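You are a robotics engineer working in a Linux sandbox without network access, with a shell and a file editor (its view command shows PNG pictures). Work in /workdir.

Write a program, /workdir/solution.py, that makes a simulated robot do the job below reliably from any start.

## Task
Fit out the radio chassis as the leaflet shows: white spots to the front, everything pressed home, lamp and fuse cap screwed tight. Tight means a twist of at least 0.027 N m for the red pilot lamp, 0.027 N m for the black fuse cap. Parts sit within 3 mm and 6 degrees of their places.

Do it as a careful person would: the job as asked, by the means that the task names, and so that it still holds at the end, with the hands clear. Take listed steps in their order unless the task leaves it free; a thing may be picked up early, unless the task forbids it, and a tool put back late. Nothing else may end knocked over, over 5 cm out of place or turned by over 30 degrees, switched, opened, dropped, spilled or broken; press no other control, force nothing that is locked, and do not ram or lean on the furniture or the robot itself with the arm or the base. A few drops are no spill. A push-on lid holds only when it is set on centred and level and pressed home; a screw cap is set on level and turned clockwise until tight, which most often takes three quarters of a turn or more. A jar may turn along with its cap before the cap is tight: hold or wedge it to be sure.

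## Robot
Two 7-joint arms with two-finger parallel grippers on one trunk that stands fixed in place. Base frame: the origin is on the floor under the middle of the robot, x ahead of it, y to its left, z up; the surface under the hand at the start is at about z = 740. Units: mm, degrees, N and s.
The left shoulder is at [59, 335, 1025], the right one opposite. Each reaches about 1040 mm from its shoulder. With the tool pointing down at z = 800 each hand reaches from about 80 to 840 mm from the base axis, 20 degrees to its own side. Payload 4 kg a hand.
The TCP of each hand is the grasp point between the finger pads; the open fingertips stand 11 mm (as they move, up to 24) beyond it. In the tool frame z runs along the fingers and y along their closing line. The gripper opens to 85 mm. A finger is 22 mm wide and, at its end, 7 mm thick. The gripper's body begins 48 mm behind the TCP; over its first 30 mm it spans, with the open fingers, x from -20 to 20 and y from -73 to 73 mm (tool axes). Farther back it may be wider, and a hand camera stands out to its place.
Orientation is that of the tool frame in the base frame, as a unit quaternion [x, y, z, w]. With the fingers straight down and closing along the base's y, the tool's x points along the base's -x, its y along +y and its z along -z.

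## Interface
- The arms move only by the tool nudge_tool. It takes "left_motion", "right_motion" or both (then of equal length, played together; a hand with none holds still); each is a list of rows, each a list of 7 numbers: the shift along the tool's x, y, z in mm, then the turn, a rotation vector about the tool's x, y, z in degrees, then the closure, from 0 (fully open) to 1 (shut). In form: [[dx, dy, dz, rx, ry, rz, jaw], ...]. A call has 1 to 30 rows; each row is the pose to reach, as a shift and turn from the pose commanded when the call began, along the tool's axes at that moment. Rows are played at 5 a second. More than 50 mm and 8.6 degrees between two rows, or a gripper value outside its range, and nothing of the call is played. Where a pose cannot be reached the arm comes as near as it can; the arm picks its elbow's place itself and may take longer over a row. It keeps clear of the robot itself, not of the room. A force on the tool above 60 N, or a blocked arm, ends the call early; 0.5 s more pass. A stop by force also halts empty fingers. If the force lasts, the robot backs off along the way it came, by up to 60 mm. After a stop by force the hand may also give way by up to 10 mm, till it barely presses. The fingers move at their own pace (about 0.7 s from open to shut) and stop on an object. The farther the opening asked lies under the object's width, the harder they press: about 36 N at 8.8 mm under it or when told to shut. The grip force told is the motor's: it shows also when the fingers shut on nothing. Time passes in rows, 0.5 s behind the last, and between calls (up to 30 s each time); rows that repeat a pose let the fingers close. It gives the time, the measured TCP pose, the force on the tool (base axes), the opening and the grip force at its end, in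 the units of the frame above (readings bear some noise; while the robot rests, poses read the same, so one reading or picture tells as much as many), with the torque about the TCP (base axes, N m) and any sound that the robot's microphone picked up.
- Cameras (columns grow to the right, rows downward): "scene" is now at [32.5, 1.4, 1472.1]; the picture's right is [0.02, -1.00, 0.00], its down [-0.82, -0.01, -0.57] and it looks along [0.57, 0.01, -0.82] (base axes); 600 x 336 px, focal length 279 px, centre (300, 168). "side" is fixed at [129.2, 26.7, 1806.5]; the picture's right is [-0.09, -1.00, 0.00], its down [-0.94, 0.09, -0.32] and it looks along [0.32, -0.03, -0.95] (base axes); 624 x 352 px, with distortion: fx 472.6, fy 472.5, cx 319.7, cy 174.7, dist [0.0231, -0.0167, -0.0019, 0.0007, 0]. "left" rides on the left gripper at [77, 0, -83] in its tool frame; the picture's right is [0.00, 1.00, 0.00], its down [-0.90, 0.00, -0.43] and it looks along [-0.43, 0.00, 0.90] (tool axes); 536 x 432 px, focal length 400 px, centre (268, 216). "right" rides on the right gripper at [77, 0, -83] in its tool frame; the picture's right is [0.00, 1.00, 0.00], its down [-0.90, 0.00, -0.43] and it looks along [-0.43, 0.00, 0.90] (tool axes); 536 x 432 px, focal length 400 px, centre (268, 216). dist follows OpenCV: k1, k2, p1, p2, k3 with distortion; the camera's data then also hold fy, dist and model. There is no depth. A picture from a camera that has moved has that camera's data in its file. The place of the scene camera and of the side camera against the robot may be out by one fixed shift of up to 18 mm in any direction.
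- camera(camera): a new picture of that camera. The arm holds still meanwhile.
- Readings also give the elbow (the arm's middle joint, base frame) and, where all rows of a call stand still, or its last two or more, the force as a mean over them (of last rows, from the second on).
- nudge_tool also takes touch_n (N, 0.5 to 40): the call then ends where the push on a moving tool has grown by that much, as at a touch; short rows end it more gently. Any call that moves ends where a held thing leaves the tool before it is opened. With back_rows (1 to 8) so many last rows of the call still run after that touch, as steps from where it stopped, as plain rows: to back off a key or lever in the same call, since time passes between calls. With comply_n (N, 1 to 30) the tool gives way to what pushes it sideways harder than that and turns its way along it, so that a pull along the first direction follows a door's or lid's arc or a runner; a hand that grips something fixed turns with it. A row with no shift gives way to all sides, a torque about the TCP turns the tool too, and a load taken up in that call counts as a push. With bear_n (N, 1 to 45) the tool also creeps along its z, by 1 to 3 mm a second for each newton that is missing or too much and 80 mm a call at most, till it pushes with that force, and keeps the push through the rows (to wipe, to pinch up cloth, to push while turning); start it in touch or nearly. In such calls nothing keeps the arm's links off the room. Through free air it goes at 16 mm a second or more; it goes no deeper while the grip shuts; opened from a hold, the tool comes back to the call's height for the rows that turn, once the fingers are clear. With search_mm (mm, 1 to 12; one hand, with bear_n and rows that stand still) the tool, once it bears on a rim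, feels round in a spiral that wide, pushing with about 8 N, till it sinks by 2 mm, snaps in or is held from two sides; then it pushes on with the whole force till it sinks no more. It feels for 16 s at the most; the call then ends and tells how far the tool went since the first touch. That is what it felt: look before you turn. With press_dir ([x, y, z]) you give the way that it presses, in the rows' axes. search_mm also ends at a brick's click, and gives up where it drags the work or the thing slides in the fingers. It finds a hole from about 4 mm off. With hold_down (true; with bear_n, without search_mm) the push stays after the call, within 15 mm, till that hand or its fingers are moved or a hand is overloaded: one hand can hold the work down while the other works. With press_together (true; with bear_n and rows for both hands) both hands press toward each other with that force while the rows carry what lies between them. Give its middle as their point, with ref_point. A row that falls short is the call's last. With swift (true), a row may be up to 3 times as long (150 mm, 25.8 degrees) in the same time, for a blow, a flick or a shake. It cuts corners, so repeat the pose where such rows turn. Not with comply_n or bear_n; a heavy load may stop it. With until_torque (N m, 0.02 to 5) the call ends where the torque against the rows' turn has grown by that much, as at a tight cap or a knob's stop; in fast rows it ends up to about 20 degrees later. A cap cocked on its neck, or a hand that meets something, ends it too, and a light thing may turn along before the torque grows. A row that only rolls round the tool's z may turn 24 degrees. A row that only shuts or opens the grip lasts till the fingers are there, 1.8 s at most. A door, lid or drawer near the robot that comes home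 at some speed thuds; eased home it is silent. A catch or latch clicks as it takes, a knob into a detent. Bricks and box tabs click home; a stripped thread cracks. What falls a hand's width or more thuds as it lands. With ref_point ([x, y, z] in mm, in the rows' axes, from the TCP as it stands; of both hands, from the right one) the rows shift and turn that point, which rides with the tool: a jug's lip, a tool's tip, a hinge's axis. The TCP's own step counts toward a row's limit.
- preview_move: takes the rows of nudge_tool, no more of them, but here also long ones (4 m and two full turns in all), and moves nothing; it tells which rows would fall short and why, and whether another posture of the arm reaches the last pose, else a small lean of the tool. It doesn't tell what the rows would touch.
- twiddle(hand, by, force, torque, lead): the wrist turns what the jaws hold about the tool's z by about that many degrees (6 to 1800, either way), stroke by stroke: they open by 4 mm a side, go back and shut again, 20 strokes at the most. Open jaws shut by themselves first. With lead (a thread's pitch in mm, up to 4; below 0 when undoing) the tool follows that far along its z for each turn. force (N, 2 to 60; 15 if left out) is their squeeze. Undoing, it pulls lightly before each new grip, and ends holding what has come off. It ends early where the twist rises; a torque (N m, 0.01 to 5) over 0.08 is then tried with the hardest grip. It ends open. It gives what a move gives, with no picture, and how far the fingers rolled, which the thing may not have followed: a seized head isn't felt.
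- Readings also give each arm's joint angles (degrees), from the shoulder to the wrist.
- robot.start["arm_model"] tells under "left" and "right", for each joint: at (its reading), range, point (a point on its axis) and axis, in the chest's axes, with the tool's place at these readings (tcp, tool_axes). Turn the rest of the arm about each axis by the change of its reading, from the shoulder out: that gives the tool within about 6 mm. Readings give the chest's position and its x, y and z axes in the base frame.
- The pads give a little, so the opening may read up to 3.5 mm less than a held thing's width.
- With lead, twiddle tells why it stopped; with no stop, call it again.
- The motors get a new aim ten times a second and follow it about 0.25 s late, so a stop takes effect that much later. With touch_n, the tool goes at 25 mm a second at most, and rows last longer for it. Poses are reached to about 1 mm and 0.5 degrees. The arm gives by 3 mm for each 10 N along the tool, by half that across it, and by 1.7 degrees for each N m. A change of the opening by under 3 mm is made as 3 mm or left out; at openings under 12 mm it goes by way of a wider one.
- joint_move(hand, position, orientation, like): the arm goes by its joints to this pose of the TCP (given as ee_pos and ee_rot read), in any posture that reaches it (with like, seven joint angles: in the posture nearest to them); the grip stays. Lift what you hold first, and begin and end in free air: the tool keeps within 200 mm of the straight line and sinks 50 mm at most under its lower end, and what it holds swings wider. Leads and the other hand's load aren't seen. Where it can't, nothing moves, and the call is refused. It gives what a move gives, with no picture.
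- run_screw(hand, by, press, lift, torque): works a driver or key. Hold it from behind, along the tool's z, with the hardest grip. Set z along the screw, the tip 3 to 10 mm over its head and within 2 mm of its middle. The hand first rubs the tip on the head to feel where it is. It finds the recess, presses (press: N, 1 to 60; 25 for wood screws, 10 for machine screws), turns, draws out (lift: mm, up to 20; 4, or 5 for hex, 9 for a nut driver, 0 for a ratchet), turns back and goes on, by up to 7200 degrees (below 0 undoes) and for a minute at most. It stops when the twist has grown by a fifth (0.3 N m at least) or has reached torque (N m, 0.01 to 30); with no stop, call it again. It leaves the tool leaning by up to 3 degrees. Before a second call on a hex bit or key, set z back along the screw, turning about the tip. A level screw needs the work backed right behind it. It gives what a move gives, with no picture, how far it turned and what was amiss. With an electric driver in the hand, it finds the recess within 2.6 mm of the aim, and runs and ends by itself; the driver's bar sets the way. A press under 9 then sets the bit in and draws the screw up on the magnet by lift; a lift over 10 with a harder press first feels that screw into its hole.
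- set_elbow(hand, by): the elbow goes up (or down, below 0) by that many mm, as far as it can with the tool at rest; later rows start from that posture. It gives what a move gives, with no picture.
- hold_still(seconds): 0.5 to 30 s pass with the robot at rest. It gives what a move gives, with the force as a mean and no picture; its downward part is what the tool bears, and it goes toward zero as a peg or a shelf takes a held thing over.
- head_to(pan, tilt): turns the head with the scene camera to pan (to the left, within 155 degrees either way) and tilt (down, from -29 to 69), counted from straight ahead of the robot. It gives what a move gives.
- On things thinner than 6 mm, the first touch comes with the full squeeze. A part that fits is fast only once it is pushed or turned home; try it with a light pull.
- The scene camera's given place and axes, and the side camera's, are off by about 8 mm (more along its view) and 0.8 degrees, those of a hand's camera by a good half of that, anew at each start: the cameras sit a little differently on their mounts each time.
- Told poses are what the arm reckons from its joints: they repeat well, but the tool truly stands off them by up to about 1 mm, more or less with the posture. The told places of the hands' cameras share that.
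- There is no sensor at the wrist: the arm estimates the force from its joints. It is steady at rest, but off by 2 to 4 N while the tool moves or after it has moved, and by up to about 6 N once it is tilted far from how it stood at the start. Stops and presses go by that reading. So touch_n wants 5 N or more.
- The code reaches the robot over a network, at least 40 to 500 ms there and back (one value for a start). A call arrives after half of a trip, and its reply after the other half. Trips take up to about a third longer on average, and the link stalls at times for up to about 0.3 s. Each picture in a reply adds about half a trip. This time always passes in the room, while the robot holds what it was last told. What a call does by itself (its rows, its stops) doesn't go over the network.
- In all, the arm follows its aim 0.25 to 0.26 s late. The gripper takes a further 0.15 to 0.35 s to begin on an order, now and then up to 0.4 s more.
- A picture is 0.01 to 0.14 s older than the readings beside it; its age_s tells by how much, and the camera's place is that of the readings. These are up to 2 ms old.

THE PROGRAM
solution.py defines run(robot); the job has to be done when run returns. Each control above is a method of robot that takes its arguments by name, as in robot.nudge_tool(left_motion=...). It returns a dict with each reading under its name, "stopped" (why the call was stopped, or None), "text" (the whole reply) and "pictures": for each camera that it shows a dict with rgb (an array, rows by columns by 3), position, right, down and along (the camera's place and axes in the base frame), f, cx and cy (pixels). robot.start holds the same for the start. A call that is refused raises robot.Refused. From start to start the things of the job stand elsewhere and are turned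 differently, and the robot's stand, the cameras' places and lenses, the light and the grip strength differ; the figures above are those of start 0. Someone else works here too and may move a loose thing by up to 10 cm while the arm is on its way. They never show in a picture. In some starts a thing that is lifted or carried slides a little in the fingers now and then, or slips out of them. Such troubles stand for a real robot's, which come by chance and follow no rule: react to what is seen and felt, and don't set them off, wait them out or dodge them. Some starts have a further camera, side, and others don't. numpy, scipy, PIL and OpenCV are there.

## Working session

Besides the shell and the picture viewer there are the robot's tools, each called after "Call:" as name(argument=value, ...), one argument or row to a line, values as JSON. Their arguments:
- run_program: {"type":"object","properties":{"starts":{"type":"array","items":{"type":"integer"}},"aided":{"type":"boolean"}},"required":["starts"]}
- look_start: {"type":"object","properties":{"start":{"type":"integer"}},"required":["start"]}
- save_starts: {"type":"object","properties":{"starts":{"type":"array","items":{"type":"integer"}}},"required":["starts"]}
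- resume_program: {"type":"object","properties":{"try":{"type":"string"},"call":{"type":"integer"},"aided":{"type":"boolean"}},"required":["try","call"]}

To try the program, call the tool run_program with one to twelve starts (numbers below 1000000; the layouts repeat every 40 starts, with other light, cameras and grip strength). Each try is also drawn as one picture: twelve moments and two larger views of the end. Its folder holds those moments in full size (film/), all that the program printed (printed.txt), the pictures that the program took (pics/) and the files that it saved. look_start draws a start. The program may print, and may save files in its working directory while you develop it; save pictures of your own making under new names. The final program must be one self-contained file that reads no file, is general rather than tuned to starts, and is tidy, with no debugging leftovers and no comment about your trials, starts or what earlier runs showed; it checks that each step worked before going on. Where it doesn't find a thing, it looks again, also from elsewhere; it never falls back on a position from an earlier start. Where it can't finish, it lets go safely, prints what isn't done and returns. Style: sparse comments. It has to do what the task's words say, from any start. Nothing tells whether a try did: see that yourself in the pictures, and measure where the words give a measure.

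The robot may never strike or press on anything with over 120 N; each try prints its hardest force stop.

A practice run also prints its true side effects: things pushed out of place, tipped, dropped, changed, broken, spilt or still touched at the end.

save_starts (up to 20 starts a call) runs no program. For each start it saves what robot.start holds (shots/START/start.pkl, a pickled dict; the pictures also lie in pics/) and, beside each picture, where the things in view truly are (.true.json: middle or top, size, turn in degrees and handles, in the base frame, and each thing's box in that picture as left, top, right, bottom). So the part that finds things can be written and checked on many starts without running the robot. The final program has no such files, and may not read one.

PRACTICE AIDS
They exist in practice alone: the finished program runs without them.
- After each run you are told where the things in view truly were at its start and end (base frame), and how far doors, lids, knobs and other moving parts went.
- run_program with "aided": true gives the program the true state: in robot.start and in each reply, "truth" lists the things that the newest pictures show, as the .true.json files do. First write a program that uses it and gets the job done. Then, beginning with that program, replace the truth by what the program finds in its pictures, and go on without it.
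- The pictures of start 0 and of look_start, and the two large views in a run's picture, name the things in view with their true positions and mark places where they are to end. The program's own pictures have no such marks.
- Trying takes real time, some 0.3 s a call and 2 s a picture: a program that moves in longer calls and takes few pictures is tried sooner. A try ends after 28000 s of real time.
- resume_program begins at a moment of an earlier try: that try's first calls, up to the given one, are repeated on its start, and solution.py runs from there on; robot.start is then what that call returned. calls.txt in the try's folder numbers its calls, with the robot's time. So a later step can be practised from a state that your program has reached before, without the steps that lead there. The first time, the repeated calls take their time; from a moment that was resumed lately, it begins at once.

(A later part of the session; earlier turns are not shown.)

```bash
cd /workdir && cat src/a_model.py src/b_arm.py
```

```text
"""Fits out the valve radio chassis in the order of its leaflet.

Lengths are in mm and angles in degrees; poses are 4 x 4 matrices in the base frame.
"""
import itertools
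from collections import namedtuple
from contextlib import contextmanager, suppress
from functools import cached_property, lru_cache

import cv2
import numpy as np
from scipy.optimize import least_squares
from scipy.spatial.transform import Rotation

TABLE = 740.0
UP = np.array([0.0, 0.0, 1.0])


class Trouble(Exception):
    """A step did not work out."""


# ---------------------------------------------------------------- geometry

def unit(v):
    v = np.asarray(v, float)
    return v / (np.linalg.norm(v, axis=-1, keepdims=True) + 1e-12)


def wrap(angle, period=360):
    return (angle + period / 2) % period - period / 2


def bearing(v):
    return np.degrees(np.arctan2(v[1], v[0]))


def shift(x=0.0, y=0.0, z=0.0):
    pose = np.eye(4)
    pose[:3, 3] = x, y, z
    return pose


def about(i, j, angle):
    pose = np.eye(4)
    pose[i, i] = pose[j, j] = np.cos(np.radians(angle))
    pose[j, i] = np.sin(np.radians(angle))
    pose[i, j] = -pose[j, i]
    return pose


def rx(angle):
    return about(1, 2, angle)


def ry(angle):
    return about(2, 0, angle)


def rz(angle):
    return about(0, 1, angle)


def turned(vector):
    pose = np.eye(4)
    pose[:3, :3] = cv2.Rodrigues(np.radians(vector, dtype=float))[0]
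    return pose


def nudged(x):
    return shift(*x[:3]) @ rx(x[3]) @ ry(x[4]) @ rz(x[5])


def inverse(pose):
    out = np.eye(4)
    out[:3, :3] = pose[:3, :3].T
    out[:3, 3] = -pose[:3, 3] @ pose[:3, :3]
    return out


def to_world(pose, points):
    return np.asarray(points) @ pose[:3, :3].T + pose[:3, 3]


def to_local(pose, points):
    return (np.asarray(points) - pose[:3, 3]) @ pose[:3, :3]


def lean(pose):
    """Angle between a pose's z axis and straight up."""
    return np.degrees(np.arccos(np.clip(pose[2, 2], -1, 1)))


def box_distance(points, low, high):
    d = np.maximum(np.asarray(low) - points, points - np.asarray(high))
    return np.linalg.norm(np.maximum(d, 0), axis=-1) + np.minimum(d.max(-1), 0)


def circle(x, y, z, radius, count=24):
    """Points and tangents of a level circle."""
    a = np.arange(count) * 2 * np.pi / count
    return (np.c_[x + radius * np.cos(a), y + radius * np.sin(a), z + 0 * a],
            np.c_[-np.sin(a), np.cos(a), 0 * a])


# ---------------------------------------------------------------- the things of the job

class Shape:
    """A part's body, from a profile of (height, radius, material of the band above).

    z runs from the foot (the pin ends) to the top, and the white spot faces -y. grips are the
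    heights at which it can be taken, the best first. stem is the radius that the pins or the
    thread take up. With a depth, the cross-section is a rectangle whose half width is the radius.
    recline is its lean when it lies on its side.
    """

    def __init__(self, profile, grips, stem=0.0, depth=None):
        self.grips, self.stem, self.depth = grips, stem, depth
        self.z, self.r = np.array([p[:2] for p in profile], float).T
        self.base, self.height, self.radius = self.z[0], self.z[-1], self.r.max()
        self.middle = (self.base + self.height) / 2
        self.flip = shift(z=2 * self.middle) @ ry(180)
        self.recline = 90 - bearing([self.z[self.r.argmax()] - self.base, self.radius - self.r[1]])
        levels, materials = [profile[0][:2]], []
        for (z0, r0, material), (z1, r1, _) in zip(profile, profile[1:]):
            steps = int(np.ceil(np.hypot(z1 - z0, r1 - r0) / 4.5))
            levels += list(np.linspace((z0, r0), (z1, r1), steps + 1)[1:])
            materials += [material] * steps
        section = circle(0, 0, 0, 1, 32)[0]
        if depth:
            side = np.array([(1, y, 0) for y in (-1, -0.77, -0.5, -0.25, 0, 0.25, 0.5, 0.77)])
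            section = np.concatenate([to_world(rz(90 * i), side) for i in range(4)]) * [1, depth / self.radius, 0]
        mesh = np.array([section * max(r, 0.01) + UP * z for z, r in levels])
        beside = np.roll(mesh, -1, 1)
        cross = np.cross(beside[1:] - mesh[:-1], mesh[1:] - beside[:-1]) / 2
        self.mesh, self.materials = mesh, np.repeat(np.array(materials)[:, None], 32, 1)
        self.centres = (mesh[:-1] + mesh[1:] + beside[:-1] + beside[1:]) / 4
        self.normals, self.areas = unit(cross), np.linalg.norm(cross, axis=-1)
        if depth:
            self.materials[abs(self.centres[..., 0]) > 0.77 * self.radius] = profile[0][2]
        pins = section * [stem, 2 if depth else stem, 0]
        self.hull = np.r_[mesh[:, ::2].reshape(-1, 3), pins[::4]]
        self.pins = 0.75 * pins[::2] + 4 * UP

    @cached_property
    def rests(self):
        """Ways to rest on a level at the origin, as (manner, poses, heights at which its colour may be centred)."""
        ways = [("level", rx(0)), ("level", rx(self.recline))] + [("leaning", rx(tilt)) for tilt in (35, 70, 110)]
        ways += [("level", rx(180))] * int(self.height < 80) + [("sunk", rx(0))] * bool(self.stem)
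        ways += [("level", rx(90) @ rz(90))] * bool(self.depth)
        rests = []
        for manner, turn in ways:
            pose, upright = turn @ shift(z=-self.middle), abs(turn[2, 2]) > 0.99
            heights = to_world(pose, self.mesh if manner == "sunk" else self.hull)[..., 2]
            spins = range(0, 360, 24) if not upright else range(0, 180, 15) if self.depth else [0]
            slides = [0] if upright else np.array([-0.3, 0, 0.3]) * (self.height - self.base)
            poses = [shift(z=-heights.min()) @ rz(spin) @ shift(y=slide) @ pose for spin in spins for slide in slides]
            rests.append((manner, np.array(poses), [-heights.min(), np.ptp(heights)][:1 + upright]))
        return rests

    def radius_at(self, z):
        return np.interp(z, self.z[1:-1], self.r[1:-1])

    def distance(self, points):
        z = points[..., 2]
        if self.depth:
            side = np.maximum(abs(points[..., 0]) - self.radius, abs(points[..., 1]) - self.depth)
            stem = np.maximum(abs(points[..., 0]) - self.stem, abs(points[..., 1]) - 2)
        else:
            rho = np.hypot(points[..., 0], points[..., 1])
            side, stem = rho - self.radius_at(z), rho - self.stem
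        body = np.maximum(side, np.maximum(self.base - z, z - self.height))
        return np.minimum(body, np.maximum(stem, np.maximum(-z, z - self.base))) if self.stem else body

    def edges(self, eye):
        """The outline, creases and colour borders that the eye sees.

        Returns points, tangents that run anticlockwise round the face beside them, and its material.
        """
        front = ((eye - self.centres) * self.normals).sum(-1) > 0
        beside = np.roll(self.mesh, -1, 1)
        corners = self.mesh[:-1], beside[:-1], beside[1:], self.mesh[1:], self.mesh[:-1]
        found = []
        for k, (by, axis) in enumerate(((1, 0), (-1, 1), (-1, 0), (1, 1))):
            crease = (self.normals * np.roll(self.normals, by, axis)).sum(-1) < 0.6
            border = self.materials != np.roll(self.materials, by, axis)
            chosen = front & (~np.roll(front, by, axis) | (by > 0) & (crease | border))
            chosen &= np.linalg.norm(corners[k + 1] - corners[k], axis=-1) > 0.3
            inner = np.roll(front, by, axis) & ~border
            found.append((corners[k][chosen], corners[k + 1][chosen], np.where(inner, "", self.materials)[chosen]))
        a, b, materials = map(np.concatenate, zip(*found))
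        points = (a + b) / 2
        rays = points[:, None] + unit(eye - points)[:, None] * np.arange(8, 70, 8)[:, None]
        free = self.distance(rays).min(1) > -0.3
        return points[free], unit(b - a)[free], materials[free]


def valve_shape(material, bulb):
    base = [(13, 0, "black"), (13, 14.5, "black"), (33, 14.5, "black"), (33, 13.8, material)]
    return Shape(base + [(z, r, material) for z, r in bulb], (bulb[1][0] + 2, 26), stem=10)


def coil_shape(material, winding):
    return Shape([(13, 0, material), (13, 14, material), (31, 14, "copper"), (31 + winding, 14, material),
                  (64, 14, material), (64, 0, None)], (48, 58, 34, 20), stem=9.5)


def knob_shape(material, radius):
    return Shape([(0, 0, material), (0, radius, material), (13, radius - 0.8, material),
                  (17, radius - 1.8, material), (18, radius / 2, material), (18, 0, None)], (13,))


SLIM_BULB = [(42, 14.5), (64, 16.5), (70, 16.2), (78, 12.2), (86, 11.3), (91, 8.8), (94, 4.8), (95, 0)]
GREY_BULB = [(42, 15), (68, 19), (76, 18.6), (86, 14), (94, 13.2), (100, 10.2), (104, 5), (105, 0)]
CLEAR_BULB = [(42, 15), (71, 20), (79, 19.6), (90, 14.8), (100, 13.8), (107, 10.6), (111, 5.4), (112, 0)]
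LAMP = Shape([(10, 0, "red"), (10, 8, "red"), (23, 8, "red"), (28, 6, "red"), (30.5, 2.8, "red"),
              (31, 0, None)], (23,), stem=4.8)
FUSE_CAP = Shape([(10, 0, "black"), (10, 9, "black"), (26, 8.9, "black"), (26, 0, None)], (23,), stem=4.8)
CAPACITOR = Shape([(13, 0, "orange"), (13, 15, "orange"), (72.5, 15, "orange"), (73, 12.7, "metal"),
                   (73, 0, None)], (54, 66, 38, 22), stem=9.5)
CRYSTAL = Shape([(11, 0, "black"), (11, 11.7, "black"), (15.3, 11.7, "metal"), (35.8, 11.7, "black"),
                 (41, 11.7, "black"), (41, 0, None)], (30, 38, 20), stem=7.5, depth=9.7)
CAN = Shape([(0, 0, "mirror"), (0, 23.5, "mirror"), (61, 23.5, "metal"), (64, 20.5, "metal"),
             (64, 0, None)], (46, 58, 30))

# The chroma of a material in shade and in gloss, and its spread in hue and in brightness.
MATERIALS = {
    "baize": ((-0.18, -0.20, 3.1), (-0.16, -0.15, 4.5), 0.035, 0.30),
    "wood": ((0.19, -0.37, 4.0), (0.13, -0.28, 5.1), 0.028, 0.25),
    "enamel": ((-0.11, 0.02, 3.8), (-0.07, 0.04, 4.7), 0.028, 0.30),
    "paper": ((0.03, -0.09, 4.6), (0.03, -0.09, 5.3), 0.05, 0.25),
    "black": ((0.08, -0.16, 3.0), (0.06, -0.06, 3.8), 0.07, 0.25),
    "grey": ((0.04, -0.08, 4.2), (0.00, -0.02, 4.8), 0.03, 0.20),
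    "metal": ((0.04, -0.08, 4.6), (0.00, -0.01, 5.6), 0.04, 0.25),
    "cream": ((0.10, -0.29, 4.95), (0.07, -0.22, 5.35), 0.02, 0.15),
    "brown": ((0.38, -0.32, 3.7), (0.24, -0.13, 4.4), 0.06, 0.30),
    "gold": ((0.27, -0.78, 4.2), (0.21, -0.54, 4.65), 0.045, 0.30),
    "yellow": ((0.23, -1.45, 4.4), (0.18, -0.85, 4.7), 0.07, 0.35),
    "copper": ((0.68, -0.90, 3.8), (0.44, -0.50, 4.5), 0.10, 0.50),
    "orange": ((0.66, -1.10, 4.15), (0.48, -0.52, 4.45), 0.08, 0.35),
    "red": ((1.25, -0.25, 4.0), (0.70, -0.10, 4.4), 0.11, 0.45),
    "green": ((-0.75, -0.52, 4.1), (-0.40, -0.35, 4.5), 0.07, 0.40),
    "blue": ((-0.45, 0.55, 4.2), (-0.22, 0.28, 4.5), 0.07, 0.45),
}


class Part:
    """kind: screw, push (no pins) or plug. socket: its place on the chassis.

    entry and home are the heights of its foot over the chassis top when it rests on the
    mouth of its socket and when it is home. period: the turn after which it looks the same.
    sure: its pose is up to date. studied: it has been seen from close by, with its white spot if it stands.
    suspects: poses at which it was thought to be when something went wrong.
    """

    def __init__(self, name, shape, colour, kind, socket, entry=0.0, home=None, period=0):
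        self.name, self.shape, self.colour, self.kind = name, shape, colour, kind
        self.socket, self.entry, self.period = socket, entry, period
        self.home = -shape.base if home is None else home
        self.pose, self.suspects = None, []
        self.sides = itertools.cycle((0, 120, -120, 60, -60, 180))
        self.sure = self.studied = self.fitted = False

    @property
    def centre(self):
        return to_world(self.pose, UP * self.shape.middle)

    def is_near(self, pose):
        return self.pose is not None and np.linalg.norm((pose - self.pose)[:3, 2:] * [40, 1]) < 10

    def is_seen_at(self, pose):
        """Takes a pose from the pictures; a round part keeps its supposed turn about its axis."""
        if self.pose is not None and not self.shape.depth:
            pose = pose @ rz(bearing(self.pose[:3, 0] @ pose[:3, :3]))
        self.studied = self.studied and self.sure and self.is_near(pose)
        self.pose, self.sure = pose, True

    def distance(self, points):
        return self.shape.distance(to_local(self.pose, points))

    def hides(self, points, eye):
        toward = unit(eye - points)
        along = ((self.centre - points) * toward).sum(-1, keepdims=True)
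        near = np.linalg.norm(points + along * toward - self.centre, axis=-1) < self.shape.height / 2 + 12
        steps = np.maximum(along[near] + np.linspace(-0.6, 0.6, 31) * (self.shape.height + 10), 1.5)
        hidden = np.zeros(near.shape, bool)
        hidden[near] = (self.distance(points[near][:, None] + toward[near][:, None] * steps[..., None]) < 0.5).any(-1)
        return hidden

    def bounds(self):
        ends = to_world(self.pose, [0 * UP, self.shape.height * UP])
        return ends.min(0) - self.shape.radius, ends.max(0) + self.shape.radius


def leaflet_steps():
    def plug(name, shape, colour, socket):
        return Part(name, shape, colour, "plug", socket, period=360)

    small_knob = knob_shape("brown", 13)
    return [
        [Part("pilot lamp", LAMP, "red", "screw", (56, -68), 11, 2),
         Part("fuse cap", FUSE_CAP, "black", "screw", (138, -12), 11, 2)],
        [Part("tuning knob", knob_shape("cream", 19), "cream", "push", (-122, -68), 16, 4),
         Part("volume knob", small_knob, "brown", "push", (-60, -68), 16, 4),
         Part("tone knob", small_knob, "brown", "push", (-4, -68), 16, 4)],
        [plug("capacitor", CAPACITOR, "orange", (88, -6)),
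         Part("crystal", CRYSTAL, "black", "plug", (118, -66), period=180)],
        [plug("blue coil", coil_shape("blue", 8), "blue", (22, 0)),
         plug("yellow coil", coil_shape("yellow", 14), "yellow", (-50, 0)),
         plug("green coil", coil_shape("green", 20), "green", (-122, 0))],
        [Part(f"can over the {colour} coil", CAN, "metal", "push", (x, 0), 8, 0)
         for colour, x in (("green", -122), ("yellow", -50), ("blue", 22))],
        [plug("clear valve", valve_shape("glass", CLEAR_BULB), "black", (55, 66)),
         plug("grey valve", valve_shape("grey", GREY_BULB), "grey", (-6, 66)),
         plug("gold valve", valve_shape("gold", SLIM_BULB), "gold", (-67, 66)),
         plug("red valve", valve_shape("red", SLIM_BULB), "red", (-128, 66))],
    ]


class Blocks:
    """A solid made of boxes, each given by its lowest and highest corner."""

    def __init__(self, boxes, pose=None):
        self.boxes, self.pose = np.array(boxes, float), pose
        self.corners = np.array([list(itertools.product(*box.T)) for box in self.boxes])

    def distance(self, points):
        local = to_local(self.pose, points)
        return np.min([box_distance(local, *box) for box in self.boxes], 0)

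    def bounds(self):
        corners = to_world(self.pose, self.corners)
        return corners.min((0, 1)), corners.max((0, 1))

    def hides(self, points, eye, margin=-0.3):
        start = to_local(self.pose, eye)
        ray = np.moveaxis(to_local(self.pose, points) - start + 1e-9, -1, 0)
        hidden = np.zeros(points.shape[:-1], bool)
        for low, high in self.boxes + [[-margin], [margin]] - start:
            enter, leave = 0.0, 1.0
            for k in range(3):
                a, b = low[k] / ray[k], high[k] / ray[k]
                enter, leave = np.maximum(enter, np.minimum(a, b)), np.minimum(leave, np.maximum(a, b))
            hidden |= enter < leave
        return hidden


class Board(Blocks):
    """A box on the table, posed by the middle of its top. discs: (x, y, radius, colour) on it."""

    def __init__(self, name, half, height, colour, discs=(), blocks=()):
        super().__init__([((-half[0], -half[1], -height), (half[0], half[1], 0)), *blocks])
        self.name, self.half, self.top = name, np.array(half, float), TABLE + height
        self.colour, self.discs = colour, discs

    def covers(self, points, margin=0.0):
        return (abs(to_local(self.pose, points)[..., :2]) < self.half + margin).all(-1)

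    def edges(self):
        curves = [circle(x, y, 0, r) for x, y, r, _ in self.discs]
        corners = np.array([(1, 1, 0), (-1, 1, 0), (-1, -1, 0), (1, -1, 0)]) * [*self.half, 0]
        for a, b in zip(corners, np.roll(corners, 1, 0)):
            curves.append((np.linspace(a, b, 22)[1:-1], np.tile(unit(b - a), (20, 1))))
        points, tangents = map(np.concatenate, zip(*curves))
        return points, tangents, np.full(len(points), "")


RINGS = [(-128, 66, (135, 42, 38)), (-67, 66, (150, 115, 56)), (-6, 66, (112, 110, 108)),
         (55, 66, (170, 168, 158)), (88, -6, (170, 88, 40))]
RACK_HOLES = [(x, y, 10.3) for y in (0, 90) for x in (-90, -30, 30, 90)] + [(30, -90, 8.2)]
LEAFLET_CORNER = np.array([211, 147, 267])
WOOD, BAKELITE, BAIZE = (160, 130, 90), (80, 56, 46), (62, 82, 64)


def make_boards():
    discs = [(x, y, 21.9, colour) for x, y, colour in RINGS] + [(118, -66, 15, (62, 50, 46))]
    discs += [(x, y, 12.7, BAKELITE) for x, y, _ in RINGS] + [(x, 0, 12.7, BAKELITE) for x in (-122, -50, 22)]
    posts = [(x, -68, 4, 16) for x in (-122, -60, -4)] + [(56, -68, 8.5, 11), (138, -12, 8.5, 11)]
    fittings = [((95, 30, 0), (155, 100, 52))] + [((x - r, y - r, 0), (x + r, y + r, h)) for x, y, r, h in posts]
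    return (Board("chassis", (159.5, 99.5), 54, (90, 97, 100), discs, fittings),
            Board("rack", (125, 135), 19, WOOD, [(*hole, (50, 40, 26)) for hole in RACK_HOLES]),
            Board("tray", (125, 135), 19, WOOD))


def make_leaflet():
    """The leaflet's stand, posed by the middle of the sheet's lower edge."""
    half, depth, height = LEAFLET_CORNER
    return Blocks([((-half - 6, depth * i / 8 - 3, 0), (half + 6, depth + 45, height * (i + 1) / 8 + 4))
                   for i in range(8)])


# ---------------------------------------------------------------- the hand

def tip_length(opening):
    """How far the fingertips stand beyond the TCP."""
    return 24.3 - 57 * (1 - np.sqrt(1 - (opening / 114 - 0.1045) ** 2))


def finger_boxes(opening):
    h, e, wide = opening / 2, tip_length(opening), 61 + 0.15 * opening
    one = [(11, h, h + 7, e - 38, e), (8, h + 7, h + 13.5, e - 40, e - 6), (14, h - 1, h + 16, e - 58, e - 38),
           (14, h + 16, h + 32, e - 60, e - 43), (19, 0.6 * h, (h + 38 + wide) / 2, e - 76, e - 58),
           (20, 20, wide, -95, e - 76)]
    return [box for x, y0, y1, z0, z1 in one
            for box in (((-x, y0, z0), (x, y1, z1)), ((-x, -y1, z0), (x, -y0, z1)))]


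CAMERA = (77, 0, -83)
HAND_BOXES = [((-20, -30, -100), (20, 30, -48)), ((-57, -17, -119), (-30, 17, -81)),
              ((62, -22, -116), (100, 22, -80)), ((35, -46, -173), (81, 46, -139))]


def box_points(low, high, spacing):
    axes = [np.linspace(a, b, int(np.ceil((b - a) / spacing)) + 1) for a, b in zip(low, high)]
    points = np.stack(np.meshgrid(*axes), -1).reshape(-1, 3)
    return points[box_distance(points, low, high) > -1e-6]


@lru_cache(maxsize=None)
def hand_points(opening):
    """Points on the hand and wrist in the tool frame, and the room that each should have."""
    fingers = finger_boxes(opening)
    tips = np.concatenate([box_points(*box, 7.5) for box in fingers[:4]])
    links = np.concatenate([box_points(*box, 14) for box in fingers[4:] + HAND_BOXES])
    wrist = np.concatenate([circle(0, 0, z, 39 if z > -200 else 48, 14)[0] for z in range(-100, -370, -24)])
    return np.r_[tips, links, wrist], np.repeat([0.0, 2.5, 10.0], [len(tips), len(links), len(wrist)])


# ---------------------------------------------------------------- the arms

def tilt_and_spin(pose):
    """A tool's lean from straight down, as a level rotation vector, and its turn about the vertical."""
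    axis = np.cross(pose[:3, 2], UP)
    tilt = unit(axis) * (180 - lean(pose))
    return np.r_[tilt[:2], bearing((turned(-tilt) @ pose)[:3, 0])]


def zyz_angles(pose):
    return np.array([bearing(pose[:, 2]), lean(pose), bearing(pose[2, :2] * [-1, 1])])


def tool_pose(position, angles):
    return shift(*position) @ turned([angles[0], angles[1], 0]) @ rz(angles[2]) @ rx(180)


def between(start, goal, step=40.0, turn=0.0):
    """Poses a row apart along a straight line; the spin goes the way that is nearest to turn."""
    first, move = tilt_and_spin(start), goal[:3, 3] - start[:3, 3]
    change = tilt_and_spin(goal) - first
    change[2] = turn + wrap(change[2] - turn)
    count = max(np.linalg.norm(move) / step, (np.linalg.norm(change) + 0.4 * np.linalg.norm(change[:2])) / 8.3)
    shares = np.linspace(0, 1, int(np.ceil(count - 1e-4)) + 1)[1:]
    return [tool_pose(start[:3, 3] + share * move, first + share * change) for share in shares]


class Arm:
    def __init__(self, robot, side):
        self.robot, self.side, self.sign = robot, side, 1 if side == "left" else -1
        self.reply = robot.start
        model = robot.start["arm_model"][side]
        joints = np.array(model["point"]) + robot.start["chest position"]
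        self.shoulder = joints[1]
        self.upper, self.fore = np.linalg.norm(joints[3] - joints[1]), np.linalg.norm(joints[5] - joints[3])
        self.hand = np.linalg.norm(np.subtract(model["tcp"], model["point"][5]))
        self.flange = np.eye(4)
        self.flange[:3, :3] = self.forward(model["at"])[:3, :3].T @ np.transpose(model["tool_axes"])
        self.aim = self.pose
        self.jaw = 0.0
        self.sounds = ""
        self.load = self.grasp = None
        self.mount_error = np.zeros(6)
        self.gain = np.ones(3)

    @property
    def pose(self):
        pose = shift(*self.reply[self.side + "_ee_pos"])
        pose[:3, :3] = Rotation.from_quat(self.reply[self.side + "_ee_rot"]).as_matrix()
        return pose

    @property
    def joints(self):
        return np.array(self.reply[self.side + "_joint angles"])

    @property
    def opening(self):
        return self.reply[self.side + "_grip_width"]

    @property
    def force(self):
        return np.array(self.reply[self.side + "_force"])

    def forward(self, q):
        s = self.sign
        elbow = shift(*self.shoulder) @ rz(-s * q[0]) @ ry(q[1]) @ rz(s * q[2]) @ shift(z=self.upper)
        wrist = elbow @ ry(q[3]) @ shift(z=self.fore)
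        return wrist @ rz(s * q[4]) @ ry(q[5]) @ rz(s * q[6]) @ shift(z=self.hand) @ self.flange

    def slack(self, pose):
        """How much farther the wrist could be from the shoulder."""
        return self.upper + self.fore - 10 - np.linalg.norm(to_world(pose, -self.hand * UP) - self.shoulder)

    def posture(self, pose, spare=4.0):
        """Joint angles for a pose, with the elbow up and some room to spare in every joint, or None."""
        span = to_world(pose, -self.hand * UP) - self.shoulder
        d, a, b, s = np.linalg.norm(span), self.upper, self.fore, self.sign
        if min(self.slack(pose) + 8, d - 267, span[0] - 52) < 2 * spare:
            return None
        bend = np.degrees(np.arccos((d * d - a * a - b * b) / (2 * a * b)))
        pitch = np.degrees(np.arccos(span[2] / d) - np.arccos((d * d + a * a - b * b) / (2 * a * d)))
        for swivel in (0, -12, 12, -25, 25) if pitch > 12 else (0,):
            upper = turned(unit(span) * s * swivel) @ rz(bearing(span)) @ ry(pitch)
            q = zyz_angles(upper) * [-s, 1, s] if swivel else [-s * bearing(span), pitch, 0.0]
            w = zyz_angles((upper @ ry(bend)).T @ pose @ self.flange.T) * [s, 1, s]
            if min((162 - abs(w[0])) / 3, w[1] - 10, 115 - w[1], (172 - abs(w[2])) / 2) > spare:
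                return np.r_[q, bend, w]
        return None

    def effort(self, pose):
        return abs(self.posture(pose)[6] - self.joints[6])

    def call(self, tool, **arguments):
        try:
            self.reply = getattr(self.robot, tool)(**arguments)
        except self.robot.Refused as refusal:
            raise Trouble(f"{tool} was refused: {refusal}") from None
        self.sounds += " " + str(self.reply.get("heard", ""))
        if self.load:
            self.load.pose = self.pose @ inverse(self.grasp)
            if self.opening < 9:
                self.load.sure, self.load, self.aim = False, None, self.pose
                raise Trouble("it slipped out of the fingers")
        return self.reply["stopped"]

    def play(self, poses, **options):
        """Runs through the poses; returns why it stopped early, or None."""
        for first in range(0, len(poses), 21):
            steps = inverse(self.aim) @ np.array(poses[first:first + 21])
            turns = Rotation.from_matrix(steps[:, :3, :3]).as_rotvec(degrees=True)
            rows = np.c_[steps[:, :3, 3], turns, [self.jaw] * len(steps)].round(4).tolist()
            stopped = self.call("nudge_tool", **{self.side + "_motion": rows}, **options)
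            self.aim = self.pose if stopped or "bear_n" in options else poses[first + len(rows) - 1]
            if stopped:
                return stopped
        return None

    def line(self, goal, step=35.0, **options):
        return self.play(between(self.aim, goal, step), **options)

    def descend(self, over, depth, force):
        """Brings the tool exactly to a pose and from there down, till it meets the force."""
        if self.line(over, touch_n=9):
            return
        miss = (over - self.pose)[:3, 3]
        if np.linalg.norm(miss[:2]) > 0.35:
            self.play([shift(*miss) @ self.aim])
        self.line(shift(z=-depth) @ self.aim, 1.5, touch_n=force)

    def bear(self, pose, point, force, sway=0.0):
        """Pushes straight down at a point, with the tool at the pose; sway is the radius of a wiggle.

        The arm gives at its wrist, elbow and shoulder, so it is aimed beyond the pose by as much.
        """
        push, elbow = -force * UP, np.array(self.reply[self.side + "_elbow"])
        hinge = unit(np.cross(elbow - self.shoulder, to_world(pose, -self.hand * UP) - elbow))
        for pivot, give in ((pose[:3, 3], 1.7 * np.eye(3)), (elbow, 0.042 * np.outer(hinge, hinge)),
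                            (self.shoulder, 0.065 * np.eye(3))):
            pose = shift(*pivot) @ turned(give @ np.cross(point - pivot, push) / 1000) @ shift(*-pivot) @ pose
        pose = shift(*0.15 * (push + push @ pose[:3, 2] * pose[:3, 2])) @ pose
        poses = between(self.aim, pose, 2.2)
        poses += [shift(*offset) @ pose for offset in circle(0, 0, 0, sway, 8)[0] if sway] * 2
        return self.play(poses + [pose])

    def ease(self):
        """Takes the push off a tool that is held back."""
        if np.linalg.norm((self.aim - self.pose)[:3, 3]) > 2.5:
            self.line(self.pose)

    def feel_round(self, radius, force):
        self.play([self.aim] * 2, bear_n=force, search_mm=radius, press_dir=(-self.aim[2, :3]).tolist())

    def set_opening(self, opening):
        jaw = float(np.clip(1 - opening / 85, 0, 1))
        if jaw != self.jaw or abs(self.opening - opening) > 3:
            self.jaw = jaw
            self.play([self.aim])

    def route(self, goal, height):
        """Poses that lead up to the height, across and down to the goal, within the joints' ranges."""
        joints = np.linspace(self.joints, self.posture(goal, 0), 16)
        turn = wrap(np.diff([tilt_and_spin(self.forward(q))[2] for q in joints])).sum()
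        above = [shift(z=max(height - pose[2, 3], 0)) @ pose for pose in (self.aim, goal)]
        poses = between(self.aim, above[0]) + between(*above, turn=turn) + between(above[1], goal)
        for i, pose in enumerate(poses):
            inward = unit((self.shoulder - to_world(pose, -self.hand * UP))[:2])
            poses[i] = shift(*inward * max(-1.2 * self.slack(pose), 0)) @ pose
        return poses

    def swing(self, pose):
        stopped = self.call("joint_move", hand=self.side, like=self.posture(pose, 0).tolist(),
                            position=pose[:3, 3].tolist(),
                            orientation=Rotation.from_matrix(pose[:3, :3]).as_quat().tolist())
        self.aim = self.pose if stopped else pose
        return stopped

    def is_at(self, pose):
        miss = inverse(pose) @ self.pose
        return np.linalg.norm(miss[:3, 3]) < 4 and np.trace(miss[:3, :3]) > 2.998

    def is_twisted(self):
        """Whether the upper arm has wound so far round that straight moves would run into its limits."""
        return self.joints[1] < -10 or abs(self.joints[2]) > 80
```

```bash
cd /workdir && cat src/d_find.py src/h_fit.py
```

```text
# ---------------------------------------------------------------- recognising parts

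class Matcher:
    """Rates poses of one shape by how well its colours fit the views.

    masks are 0 on the pixels that belong to other things; solids may stand before the shape.
    """

    def __init__(self, shape, views, masks, solids):
        self.shape, self.views, self.masks, self.solids = shape, views, masks, solids
        self.points = np.float32(shape.centres[:, ::2].reshape(-1, 3))
        self.normals = np.float32(shape.normals[:, ::2].reshape(-1, 3))
        self.areas = np.float32(2 * shape.areas[:, ::2].ravel())
        self.materials, self.layer = np.unique(shape.materials[:, ::2].ravel(), return_inverse=True)
        self.beyond = np.float32(4 + 4 * (np.arange(len(self.points)) % 3))
        self.layers = {}

    def rate(self, poses, overrun=0.8):
        """The share of the shape that is seen as it should be, less what goes on beyond its outline."""
        fit, seen = np.zeros(len(poses)), np.zeros(len(poses))
        centres = poses[:, :3, 3] + self.shape.middle * poses[:, :3, 2]
        for view, mask in zip(self.views, self.masks):
            chosen = view.sees(centres + 5 * UP, self.solids)
            if not chosen.any():
                continue
            if view not in self.layers:
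                self.layers[view] = np.array([view.evidence(m) * mask for m in self.materials])
            local = np.float32(inverse(view.pose) @ poses[chosen]).transpose(0, 2, 1)
            points, normals = self.points @ local[:, :3, :3] + local[:, None, 3, :3], self.normals @ local[:, :3, :3]
            facing = -np.einsum("hnk,hnk->hn", normals, points) / np.linalg.norm(local[:, None, 3, :3], axis=-1)
            rim = abs(facing) < 0.2
            points += normals * (rim * self.beyond)[..., None]
            column, row = (np.clip(points[..., k] / points[..., 2] * view.f + view.c[k] + 0.5, 0, view.size[k] - 1)
                           .astype(int) for k in (0, 1))
            value = self.layers[view][self.layer, row, column]
            shown = facing * (facing >= 0.2)
            fit[chosen] += (shown * value - overrun * rim * np.maximum(value - 0.3, 0)) @ self.areas
            seen[chosen] += (shown * (0.3 + 0.7 * mask[row, column])) @ self.areas
        return fit / (seen + 0.06 * self.areas.sum())

    def improve(self, pose, manner):
        """Climbs to the best pose nearby."""
        spread = {"sunk": (2, 2, 0, 0, 0, 6), "level": (5, 5, 0, 0, 0, 12), "leaning": (4, 4, 4, 11, 11, 9)}[manner]
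        chance = np.random.default_rng(0)
        middle = shift(*to_world(pose, self.shape.middle * UP))
        x, spread = np.zeros(6), np.array(spread, float)
        for _ in range(7):
            tries = x + spread * np.r_[np.zeros((1, 6)), chance.normal(size=(9 * np.count_nonzero(spread), 6))]
            moves = np.tile(np.eye(4), (len(tries), 1, 1))
            moves[:, :3, 3], moves[:, :3, :3] = tries[:, :3], Rotation.from_rotvec(tries[:, 3:], True).as_matrix()
            poses = middle @ moves @ inverse(middle) @ pose
            rating = self.rate(poses)
            order = np.argsort(-rating)
            x, spread = tries[order[:4]].mean(0), spread * 0.68
        return poses[order[0]], rating[order[0]]


def pins_seen(shape, pose, views, solids):
    """From 1 where the views show pins at the shape's foot to -0.3 where they show none; 0 if they can't tell."""
    pins, found = to_world(pose, shape.pins), []
    for view in views:
        eye = to_local(pose, view.eye)
        jutting = (shape.base - 7) * np.hypot(*eye[:2]) > (shape.depth or shape.radius) * max(eye[2], -eye[2] / 2)
        if jutting and view.sees(pins + 3 * UP, solids).all():
            found.append(view.sample(view.glints, view.project(pins[None])).max())
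    return sum(found) / (len(found) + 0.3)


def is_coated(shape, pose, views, solids):
    """Whether a valve's bulb is an even grey, with no glints or inside to be seen; None if the views can't tell."""
    found = []
    for view in views:
        facing = (unit(to_local(pose, view.eye) - shape.centres) * shape.normals).sum(-1)
        bulb = to_world(pose, shape.centres[(facing > 0.65) & (shape.centres[..., 2] > 42)])
        seen = view.sees(bulb, solids)
        if seen.sum() > 0.6 * len(bulb):
            pixels = view.project(bulb[None, seen])
            found.append(np.mean(view.sample(view.likeness("grey"), pixels) - view.sample(view.detail, pixels) / 2))
    return bool(np.median(found) > 0.5) if found else None


def refine_part(shape, pose, views, solids, spread, frame=np.eye(4), reaches=(6, 4, 3, 2, 1.5)):
    """Fits a part's edges; spread gives its freedom along and about the axes of the frame."""
    pivot = frame.copy()
    pivot[:3, 3] = to_world(pose, shape.middle * UP)
    rest = inverse(pivot) @ pose

    def moved(x):
        return pivot @ nudged(x) @ rest

    def outline(view, x):
        edges = shape.edges(to_local(moved(x), view.eye))
        seen = view.sees(to_world(moved(x), edges[0]), solids)
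        return [column[seen] for column in edges]

    x, support, count = fit_edges(views, outline, lambda view, x, points: view.project(to_world(moved(x), points)),
                                  spread, reaches)
    fitted = moved(x)
    if not shape.depth:
        fitted = fitted @ rz(bearing(pose[:3, 0] @ fitted[:3, :3]))
    return fitted, support if count > 15 else 0.0


SPOT_TURNS = np.arange(0, 360, 1.5)


def find_spot(part, pose, view, solids, within=180):
    """The turn about the part's axis that brings the pose in line with the white spot, or None."""
    sites = [(np.array([0, -part.shape.radius_at(24.7) - 0.85, 24.7]), 5 * UP, np.array([0, -1, 0]))]
    if "copper" in part.shape.materials:
        sites.append((np.array([0, -8.5, part.shape.height + 0.95]), np.array([0, 3.5, 0]), UP))
    poses = np.array([pose @ rz(turn) for turn in SPOT_TURNS])
    across = np.array([2.5, 0, 0])
    steps = (-0.55, 0, 0.55)
    patches = [[(a, b) for b in steps] for a in (*steps, -1.9, 1.9)] + [[(a, b) for a in steps] for b in (-1.7, 1.7)]
    whiteness = 2 * np.log(view.smooth.min(-1) + 20) - np.log(view.smooth.max(-1) + 20)
    score = np.zeros(len(poses))
    for centre, along, normal in sites:
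        local = centre + np.reshape(patches, (-1, 2)) @ [across, along]
        points = local @ poses[:, :3, :3].transpose(0, 2, 1) + poses[:, None, :3, 3]
        pixels, toward = view.project(points), unit(view.eye - points[:, 4, None])
        values = view.sample(whiteness, pixels).reshape(len(poses), -1, 3).mean(-1)
        size = np.linalg.norm(pixels[:, [1, 3]] - pixels[:, [7, 5]], axis=-1).min(1)
        rays = to_local(pose, points[:, 4, None] + toward * np.arange(12, 70, 8)[:, None])
        shown = view.sees(points[:, 10::3], solids).all(-1) & (part.shape.distance(rays).min(1) > 1) & (size > 2)
        shown &= (toward[:, 0] * (poses[:, :3, :3] @ normal)).sum(-1) > 0.1
        contrast = values[:, :3].mean(1) - (values[:, 3:5].mean(1) + values[:, 5:].mean(1)) / 2
        framed = values[:, :3].mean(1) - np.maximum(values[:, 3:5].max(1), values[:, 5:].mean(1))
        best = np.argmax(framed * shown * (abs(wrap(SPOT_TURNS)) <= within))
        if framed[best] > 0.15 + within / 900 and np.take(shown, best + np.arange(-3, 4), mode="wrap").all():
            near = abs(wrap(SPOT_TURNS - SPOT_TURNS[best])) < 25
            score += np.maximum(contrast - 0.6 * contrast[best], 0) * near
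    if not score.any():
        return None
    offsets = wrap(SPOT_TURNS - SPOT_TURNS[score.argmax()])
    return wrap(SPOT_TURNS[score.argmax()] + np.average(offsets, weights=score * (abs(offsets) < 25)))


# ---------------------------------------------------------------- doing the job

# Offsets along and across the jaws at which a hole of the rack is felt for.
PROBES = sorted(((1.7 * (i + j / 2), 1.5 * j) for i in range(-5, 6) for j in range(-2, 3)),
                key=lambda probe: np.hypot(probe[0] / 1.4, probe[1]))[:29]


class Fitter(Scout):
    TIGHT = 0.06  # N m
    THREAD = 720  # degrees from the first bite to the seat

    def __init__(self, robot):
        super().__init__(robot)
        self.planner = Planner(self.bench, self.arms)
        self.way_back = None

    def work(self):
        self.survey()
        for _ in range(3):
            for step in self.bench.steps:
                for part in step * 3:
                    self.fit(part)
                if not all(part.fitted for part in step):
                    raise Trouble("a step of the leaflet could not be finished")
            if self.inspect():
                return

    def fit(self, part):
        troubles = 0
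        for _ in range(9):
            if part.fitted or troubles >= 3:
                return
            try:
                self.advance(part)
            except Trouble as trouble:
                print(f"{part.name}: {trouble}")
                self.recover()
                if part.pose is None:
                    return
                troubles += 1
                part.suspects.append(part.pose)
                part.sure &= troubles < 2

    def advance(self, part):
        """Makes one move that brings the part nearer to being home."""
        if not part.sure:
            self.search(part)
        if not part.studied and not self.bench.in_socket(part):
            self.study(part)
        move = self.planner.plan(part)
        if move is None:
            part.sure = False
            raise Trouble("there is no way to take it")
        self.use(move.arm)
        with self.planner.attempt(move.part.pose @ move.grasp):
            if not self.reach_for(move):
                return
            if move.purpose == "drag":
                return self.drag(move)
            self.take(move)
        with self.planner.attempt(move.target @ move.grasp):
            if move.purpose == "fit":
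                self.mount(move)
            else:
                self.set_down(move)

    def mount(self, move):
        part = move.part
        move.arm.sounds = ""
        if not self.bench.in_socket(part):
            self.insert(move)
        elif part.kind == "screw":
            self.stroke(move, -1)
        if part.kind == "screw":
            self.screw(move)
        else:
            self.press_home(move)
        part.pose, part.fitted = self.bench.seat(part, part.home), True

    def recover(self):
        """Leaves the hand empty and in free air."""
        arm = self.active
        if arm is None:
            return
        if arm.load:
            arm.load.sure = False
            try:
                if not self.bench.in_socket(arm.load):
                    self.set_down(self.way_back)
            except Trouble:
                if arm.load:
                    with suppress(Trouble):
                        arm.line(shift(z=TABLE - arm.aim[2, 3]) @ arm.aim, touch_n=8)
        self.let_go(arm, max(arm.opening + 10, 20))

    def let_go(self, arm, opening):
        arm.load = None
        arm.ease()
        arm.set_opening(opening)
        if self.bench.hand_room(arm.aim, opening) < 20:
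            arm.line(shift(*way_out(arm.aim) * HOVER) @ arm.aim, 20)

    def reach_for(self, move):
        """Brings the fingers round the part; False if a last look calls for another plan."""
        arm, part = move.arm, move.part
        expected = part.pose
        tool = expected @ move.grasp
        above = shift(*way_out(tool) * HOVER)
        self.travel(arm, above @ tool, move.opening)
        if not self.bench.in_socket(part):
            self.confirm(part, self.picture(arm))
        grip = to_world(move.grasp, 12 * UP)
        drift = to_world(part.pose, grip) - to_world(expected, grip)
        turn = Rotation.from_matrix((part.pose @ inverse(expected))[:3, :3]).as_rotvec(degrees=True)
        if np.linalg.norm(drift) > 6 or np.linalg.norm(turn) > 10:
            return False
        pivot = shift(*to_world(expected, grip))
        tool = self.planner.roomiest(shift(*drift) @ pivot @ rz(turn[2]) @ inverse(pivot) @ tool, move)
        arm.line(above @ tool)
        arm.line(tool, touch_n=9)
        if not arm.is_at(tool):
            self.bench.doubt(part.centre)
            raise Trouble("the hand was stopped on its way down")
        return True

    def drag(self, move):
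        arm, part = move.arm, move.part
        arm.line(move.target @ move.grasp, touch_n=14)
        part.pose, part.sure = arm.pose @ inverse(move.grasp), False
        self.let_go(arm, move.opening)

    def take(self, move):
        arm, part = move.arm, move.part
        arm.set_opening(0)
        if abs(arm.opening - move.width) > 4.5:
            part.sure = False
            raise Trouble("the fingers did not close on it")
        held = inverse(arm.pose) @ part.pose
        middle = part.shape.height / 2 if abs(held[1, 2]) > 0.9 else to_world(move.grasp, 12 * UP)[2]
        arm.load, arm.grasp = part, inverse(shift(y=-to_world(held, middle * UP)[1]) @ held)
        part.studied &= lean(part.pose) < 11
        self.way_back = move._replace(purpose="stand", target=part.pose)
        if not self.bench.in_socket(part):
            arm.line(shift(z=35) @ arm.aim, 12)

    def line_up(self, arm, target, height, board=None):
        """Brings the held part over a target, looks at both and returns the tool pose that puts it there."""
        self.travel(arm, shift(z=height) @ target @ arm.grasp)
        for _ in range(3):
            view, before = self.picture(arm), target @ arm.grasp
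            self.check_load(arm, view)
            if board:
                target = self.check_board(arm, board, view) @ target
            tool = target @ arm.grasp
            if np.linalg.norm((tool - before)[:3] * [40, 40, 40, 1]) < 7:
                break
            if board is self.bench.chassis and self.bench.hand_room(tool, arm.opening, [arm.load]) < -1:
                raise Trouble("it has shifted too far in the fingers")
            self.travel(arm, shift(z=height) @ tool)
        arm.line(shift(z=height) @ tool)
        return tool

    def set_down(self, move):
        arm, part, bench = move.arm, move.part, self.bench
        in_hole = lean(move.target) < 10 and move.target[2, 3] < bench.ground(move.target[:3, 3]) - 5
        tool = self.line_up(arm, move.target, 30, bench.rack if in_hole and part.kind == "plug" else None)
        height = 18
        for aside in PROBES if in_hole else PROBES[:1]:
            arm.descend(shift(*to_world(rz(bearing(tool[:3, 1]) - 90), (*aside, height))) @ tool, height + 6, 8)
            height = arm.pose[2, 3] - tool[2, 3]
            if height < (6 if in_hole else 12):
                part.pose = move.target
                return self.let_go(arm, move.opening)
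            height += 4
            arm.line(shift(z=4) @ arm.aim)
        arm.line(shift(z=20) @ arm.aim)
        bench.doubt(part.centre)
        raise Trouble("it did not go all the way down")

    def insert(self, move):
        """Enters the held part into its socket."""
        arm, part, bench = move.arm, move.part, self.bench
        enough = (0.55 if part.kind == "push" else 0.35) * (part.entry - part.home)
        height = 58 if part.shape is CAN else 18
        along_jaws = unit(np.cross((move.target @ move.grasp)[:3, 1], UP))

        def depth():
            return bench.chassis.top + part.entry - part.pose[2, 3]

        for aside, twist in ((0, 0), (2.3, 0), (-2.3, 0), (0, 4), (0, -4)):
            mouth = shift(*aside * along_jaws) @ bench.seat(part, part.entry, move.target) @ rz(twist)
            tool = self.line_up(arm, mouth, height, bench.chassis)
            arm.descend(shift(z=4) @ tool, part.entry - part.home + 10, 13)
            if -4 < depth() < enough:
                part.pose = shift(z=min(depth(), 0)) @ part.pose
                arm.grasp = inverse(part.pose) @ arm.pose
                arm.feel_round(3, 15)
            if depth() > enough:
                return arm.ease()
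            arm.line(shift(z=height + depth()) @ arm.aim)
        raise Trouble("it did not enter its socket")

    def press_home(self, move):
        """Pushes an entered part in, a plug first by its sides and then, as the others, from above."""
        arm, part = move.arm, move.part
        home = self.bench.seat(part, part.home, part.pose)
        for sway in (0, 3.5) if part.kind == "plug" else ():
            if "snap" not in arm.sounds:
                arm.bear(home @ arm.grasp, home[:3, 3], 27, sway)
        self.let_go(arm, move.opening)
        if "snap" in arm.sounds:
            return
        tool = self.feel_top(move)
        for force, sway in ((26, 0), (38, 0), (46, 3), (52, 0)):
            if "snap" not in arm.sounds and arm.force[2] < 50:
                arm.bear(tool, home[:3, 3], force, sway)
        proud = arm.pose[2, 3] - tool[2, 3]
        arm.ease()
        arm.line(shift(z=35) @ tool)
        if "snap" not in arm.sounds and proud > 0.9:
            raise Trouble("it did not snap home")

    def feel_top(self, move):
        """Feels with shut fingers how deep a part is in its socket; returns the tool's pose on it when home."""
        arm, part, bench = move.arm, move.part, self.bench
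        top = bench.seat(part, part.home + part.shape.height)[:3, 3]
        edge = np.array([-np.clip(arm.aim[2, 0] * 120, -11, 11), 0, tip_length(0)])
        tool = shift(*top - to_world(arm.aim, edge)) @ arm.aim
        arm.line(shift(z=25) @ tool)
        arm.set_opening(0)
        arm.line(shift(z=-8) @ tool, 3, touch_n=8)
        proud = arm.pose[2, 3] - tool[2, 3]
        part.pose, part.sure = bench.seat(part, part.home + max(proud, 0), part.pose), True
        if proud < -2.5 or not bench.in_socket(part):
            part.sure = False
            raise Trouble("it is not in its socket")
        return tool

    def screw(self, move):
        """Turns a part in till its twist is felt or, where the arm can't feel it, till a light grip slips on it."""
        arm, part = move.arm, move.part
        arm.load = None
        turn, felt = self.twiddle(arm) if lean(arm.aim) > 175 else (0, False)
        missing = 0 if felt and turn > 0.9 * self.THREAD else 1.6 * self.THREAD - min(turn, self.THREAD)
        for _ in range(40):
            if missing > 0:
                missing -= self.stroke(move, 1)
        self.let_go(arm, move.opening)
        tool = self.feel_top(move)
        arm.line(shift(z=35) @ tool)
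        if missing > 0 or part.pose[2, 3] > self.bench.chassis.top + part.home + 1.8:
            raise Trouble("it did not screw tight")

    def twiddle(self, arm):
        """Rolls an upright hand; returns how far, and whether the twist was felt twice at the same place."""
        turn, felt = 0, False
        for _ in range(5):
            stopped = arm.call("twiddle", hand=arm.side, by=1200, force=15, torque=self.TIGHT, lead=1.5)
            arm.aim, arm.jaw = arm.pose, 1 - min(arm.opening / 85, 1)
            rolled = arm.reply.get("fingers rolled", 0)
            if felt and "torque" in str(stopped) and rolled < 25:
                return turn, True
            turn, felt = turn + rolled, "torque" in str(stopped)
        return turn, False

    def stroke(self, move, way):
        """Swings the whole hand about a screw, way 1 to tighten and -1 to undo; returns how far."""
        arm = move.arm
        axis = shift(*self.bench.seat(move.part, 0)[:3, 3])

        def is_free(pose):
            joints = arm.posture(pose)
            return (joints is not None and abs(joints[6]) < 150
                    and self.bench.hand_room(pose, move.opening, [move.part]) > 1)

        def swing(opening, step):
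            circuit = (axis @ rz(step * i) @ inverse(axis) @ arm.aim for i in range(1, 31))
            poses = list(itertools.takewhile(is_free, circuit))
            arm.set_opening(opening)
            if arm.play(poses):
                raise Trouble("the hand was stopped while turning it")
            return abs(step) * len(poses)

        arm.load = None
        swing(move.opening, 5 * way)
        return swing(move.width - 2.5, -5 * way)

    def withdraw(self):
        with suppress(Trouble):
            self.recover()
        for arm in self.arms:
            with suppress(Trouble):
                self.park(arm)


def run(robot):
    fitter = Fitter(robot)
    try:
        fitter.work()
    except Trouble as trouble:
        print(f"Stopping: {trouble}.")
    fitter.withdraw()
    undone = [part.name for part in fitter.bench.parts if not part.fitted]
    print("Not done: " + ", ".join(undone) + "." if undone else "All parts are fitted.")
```

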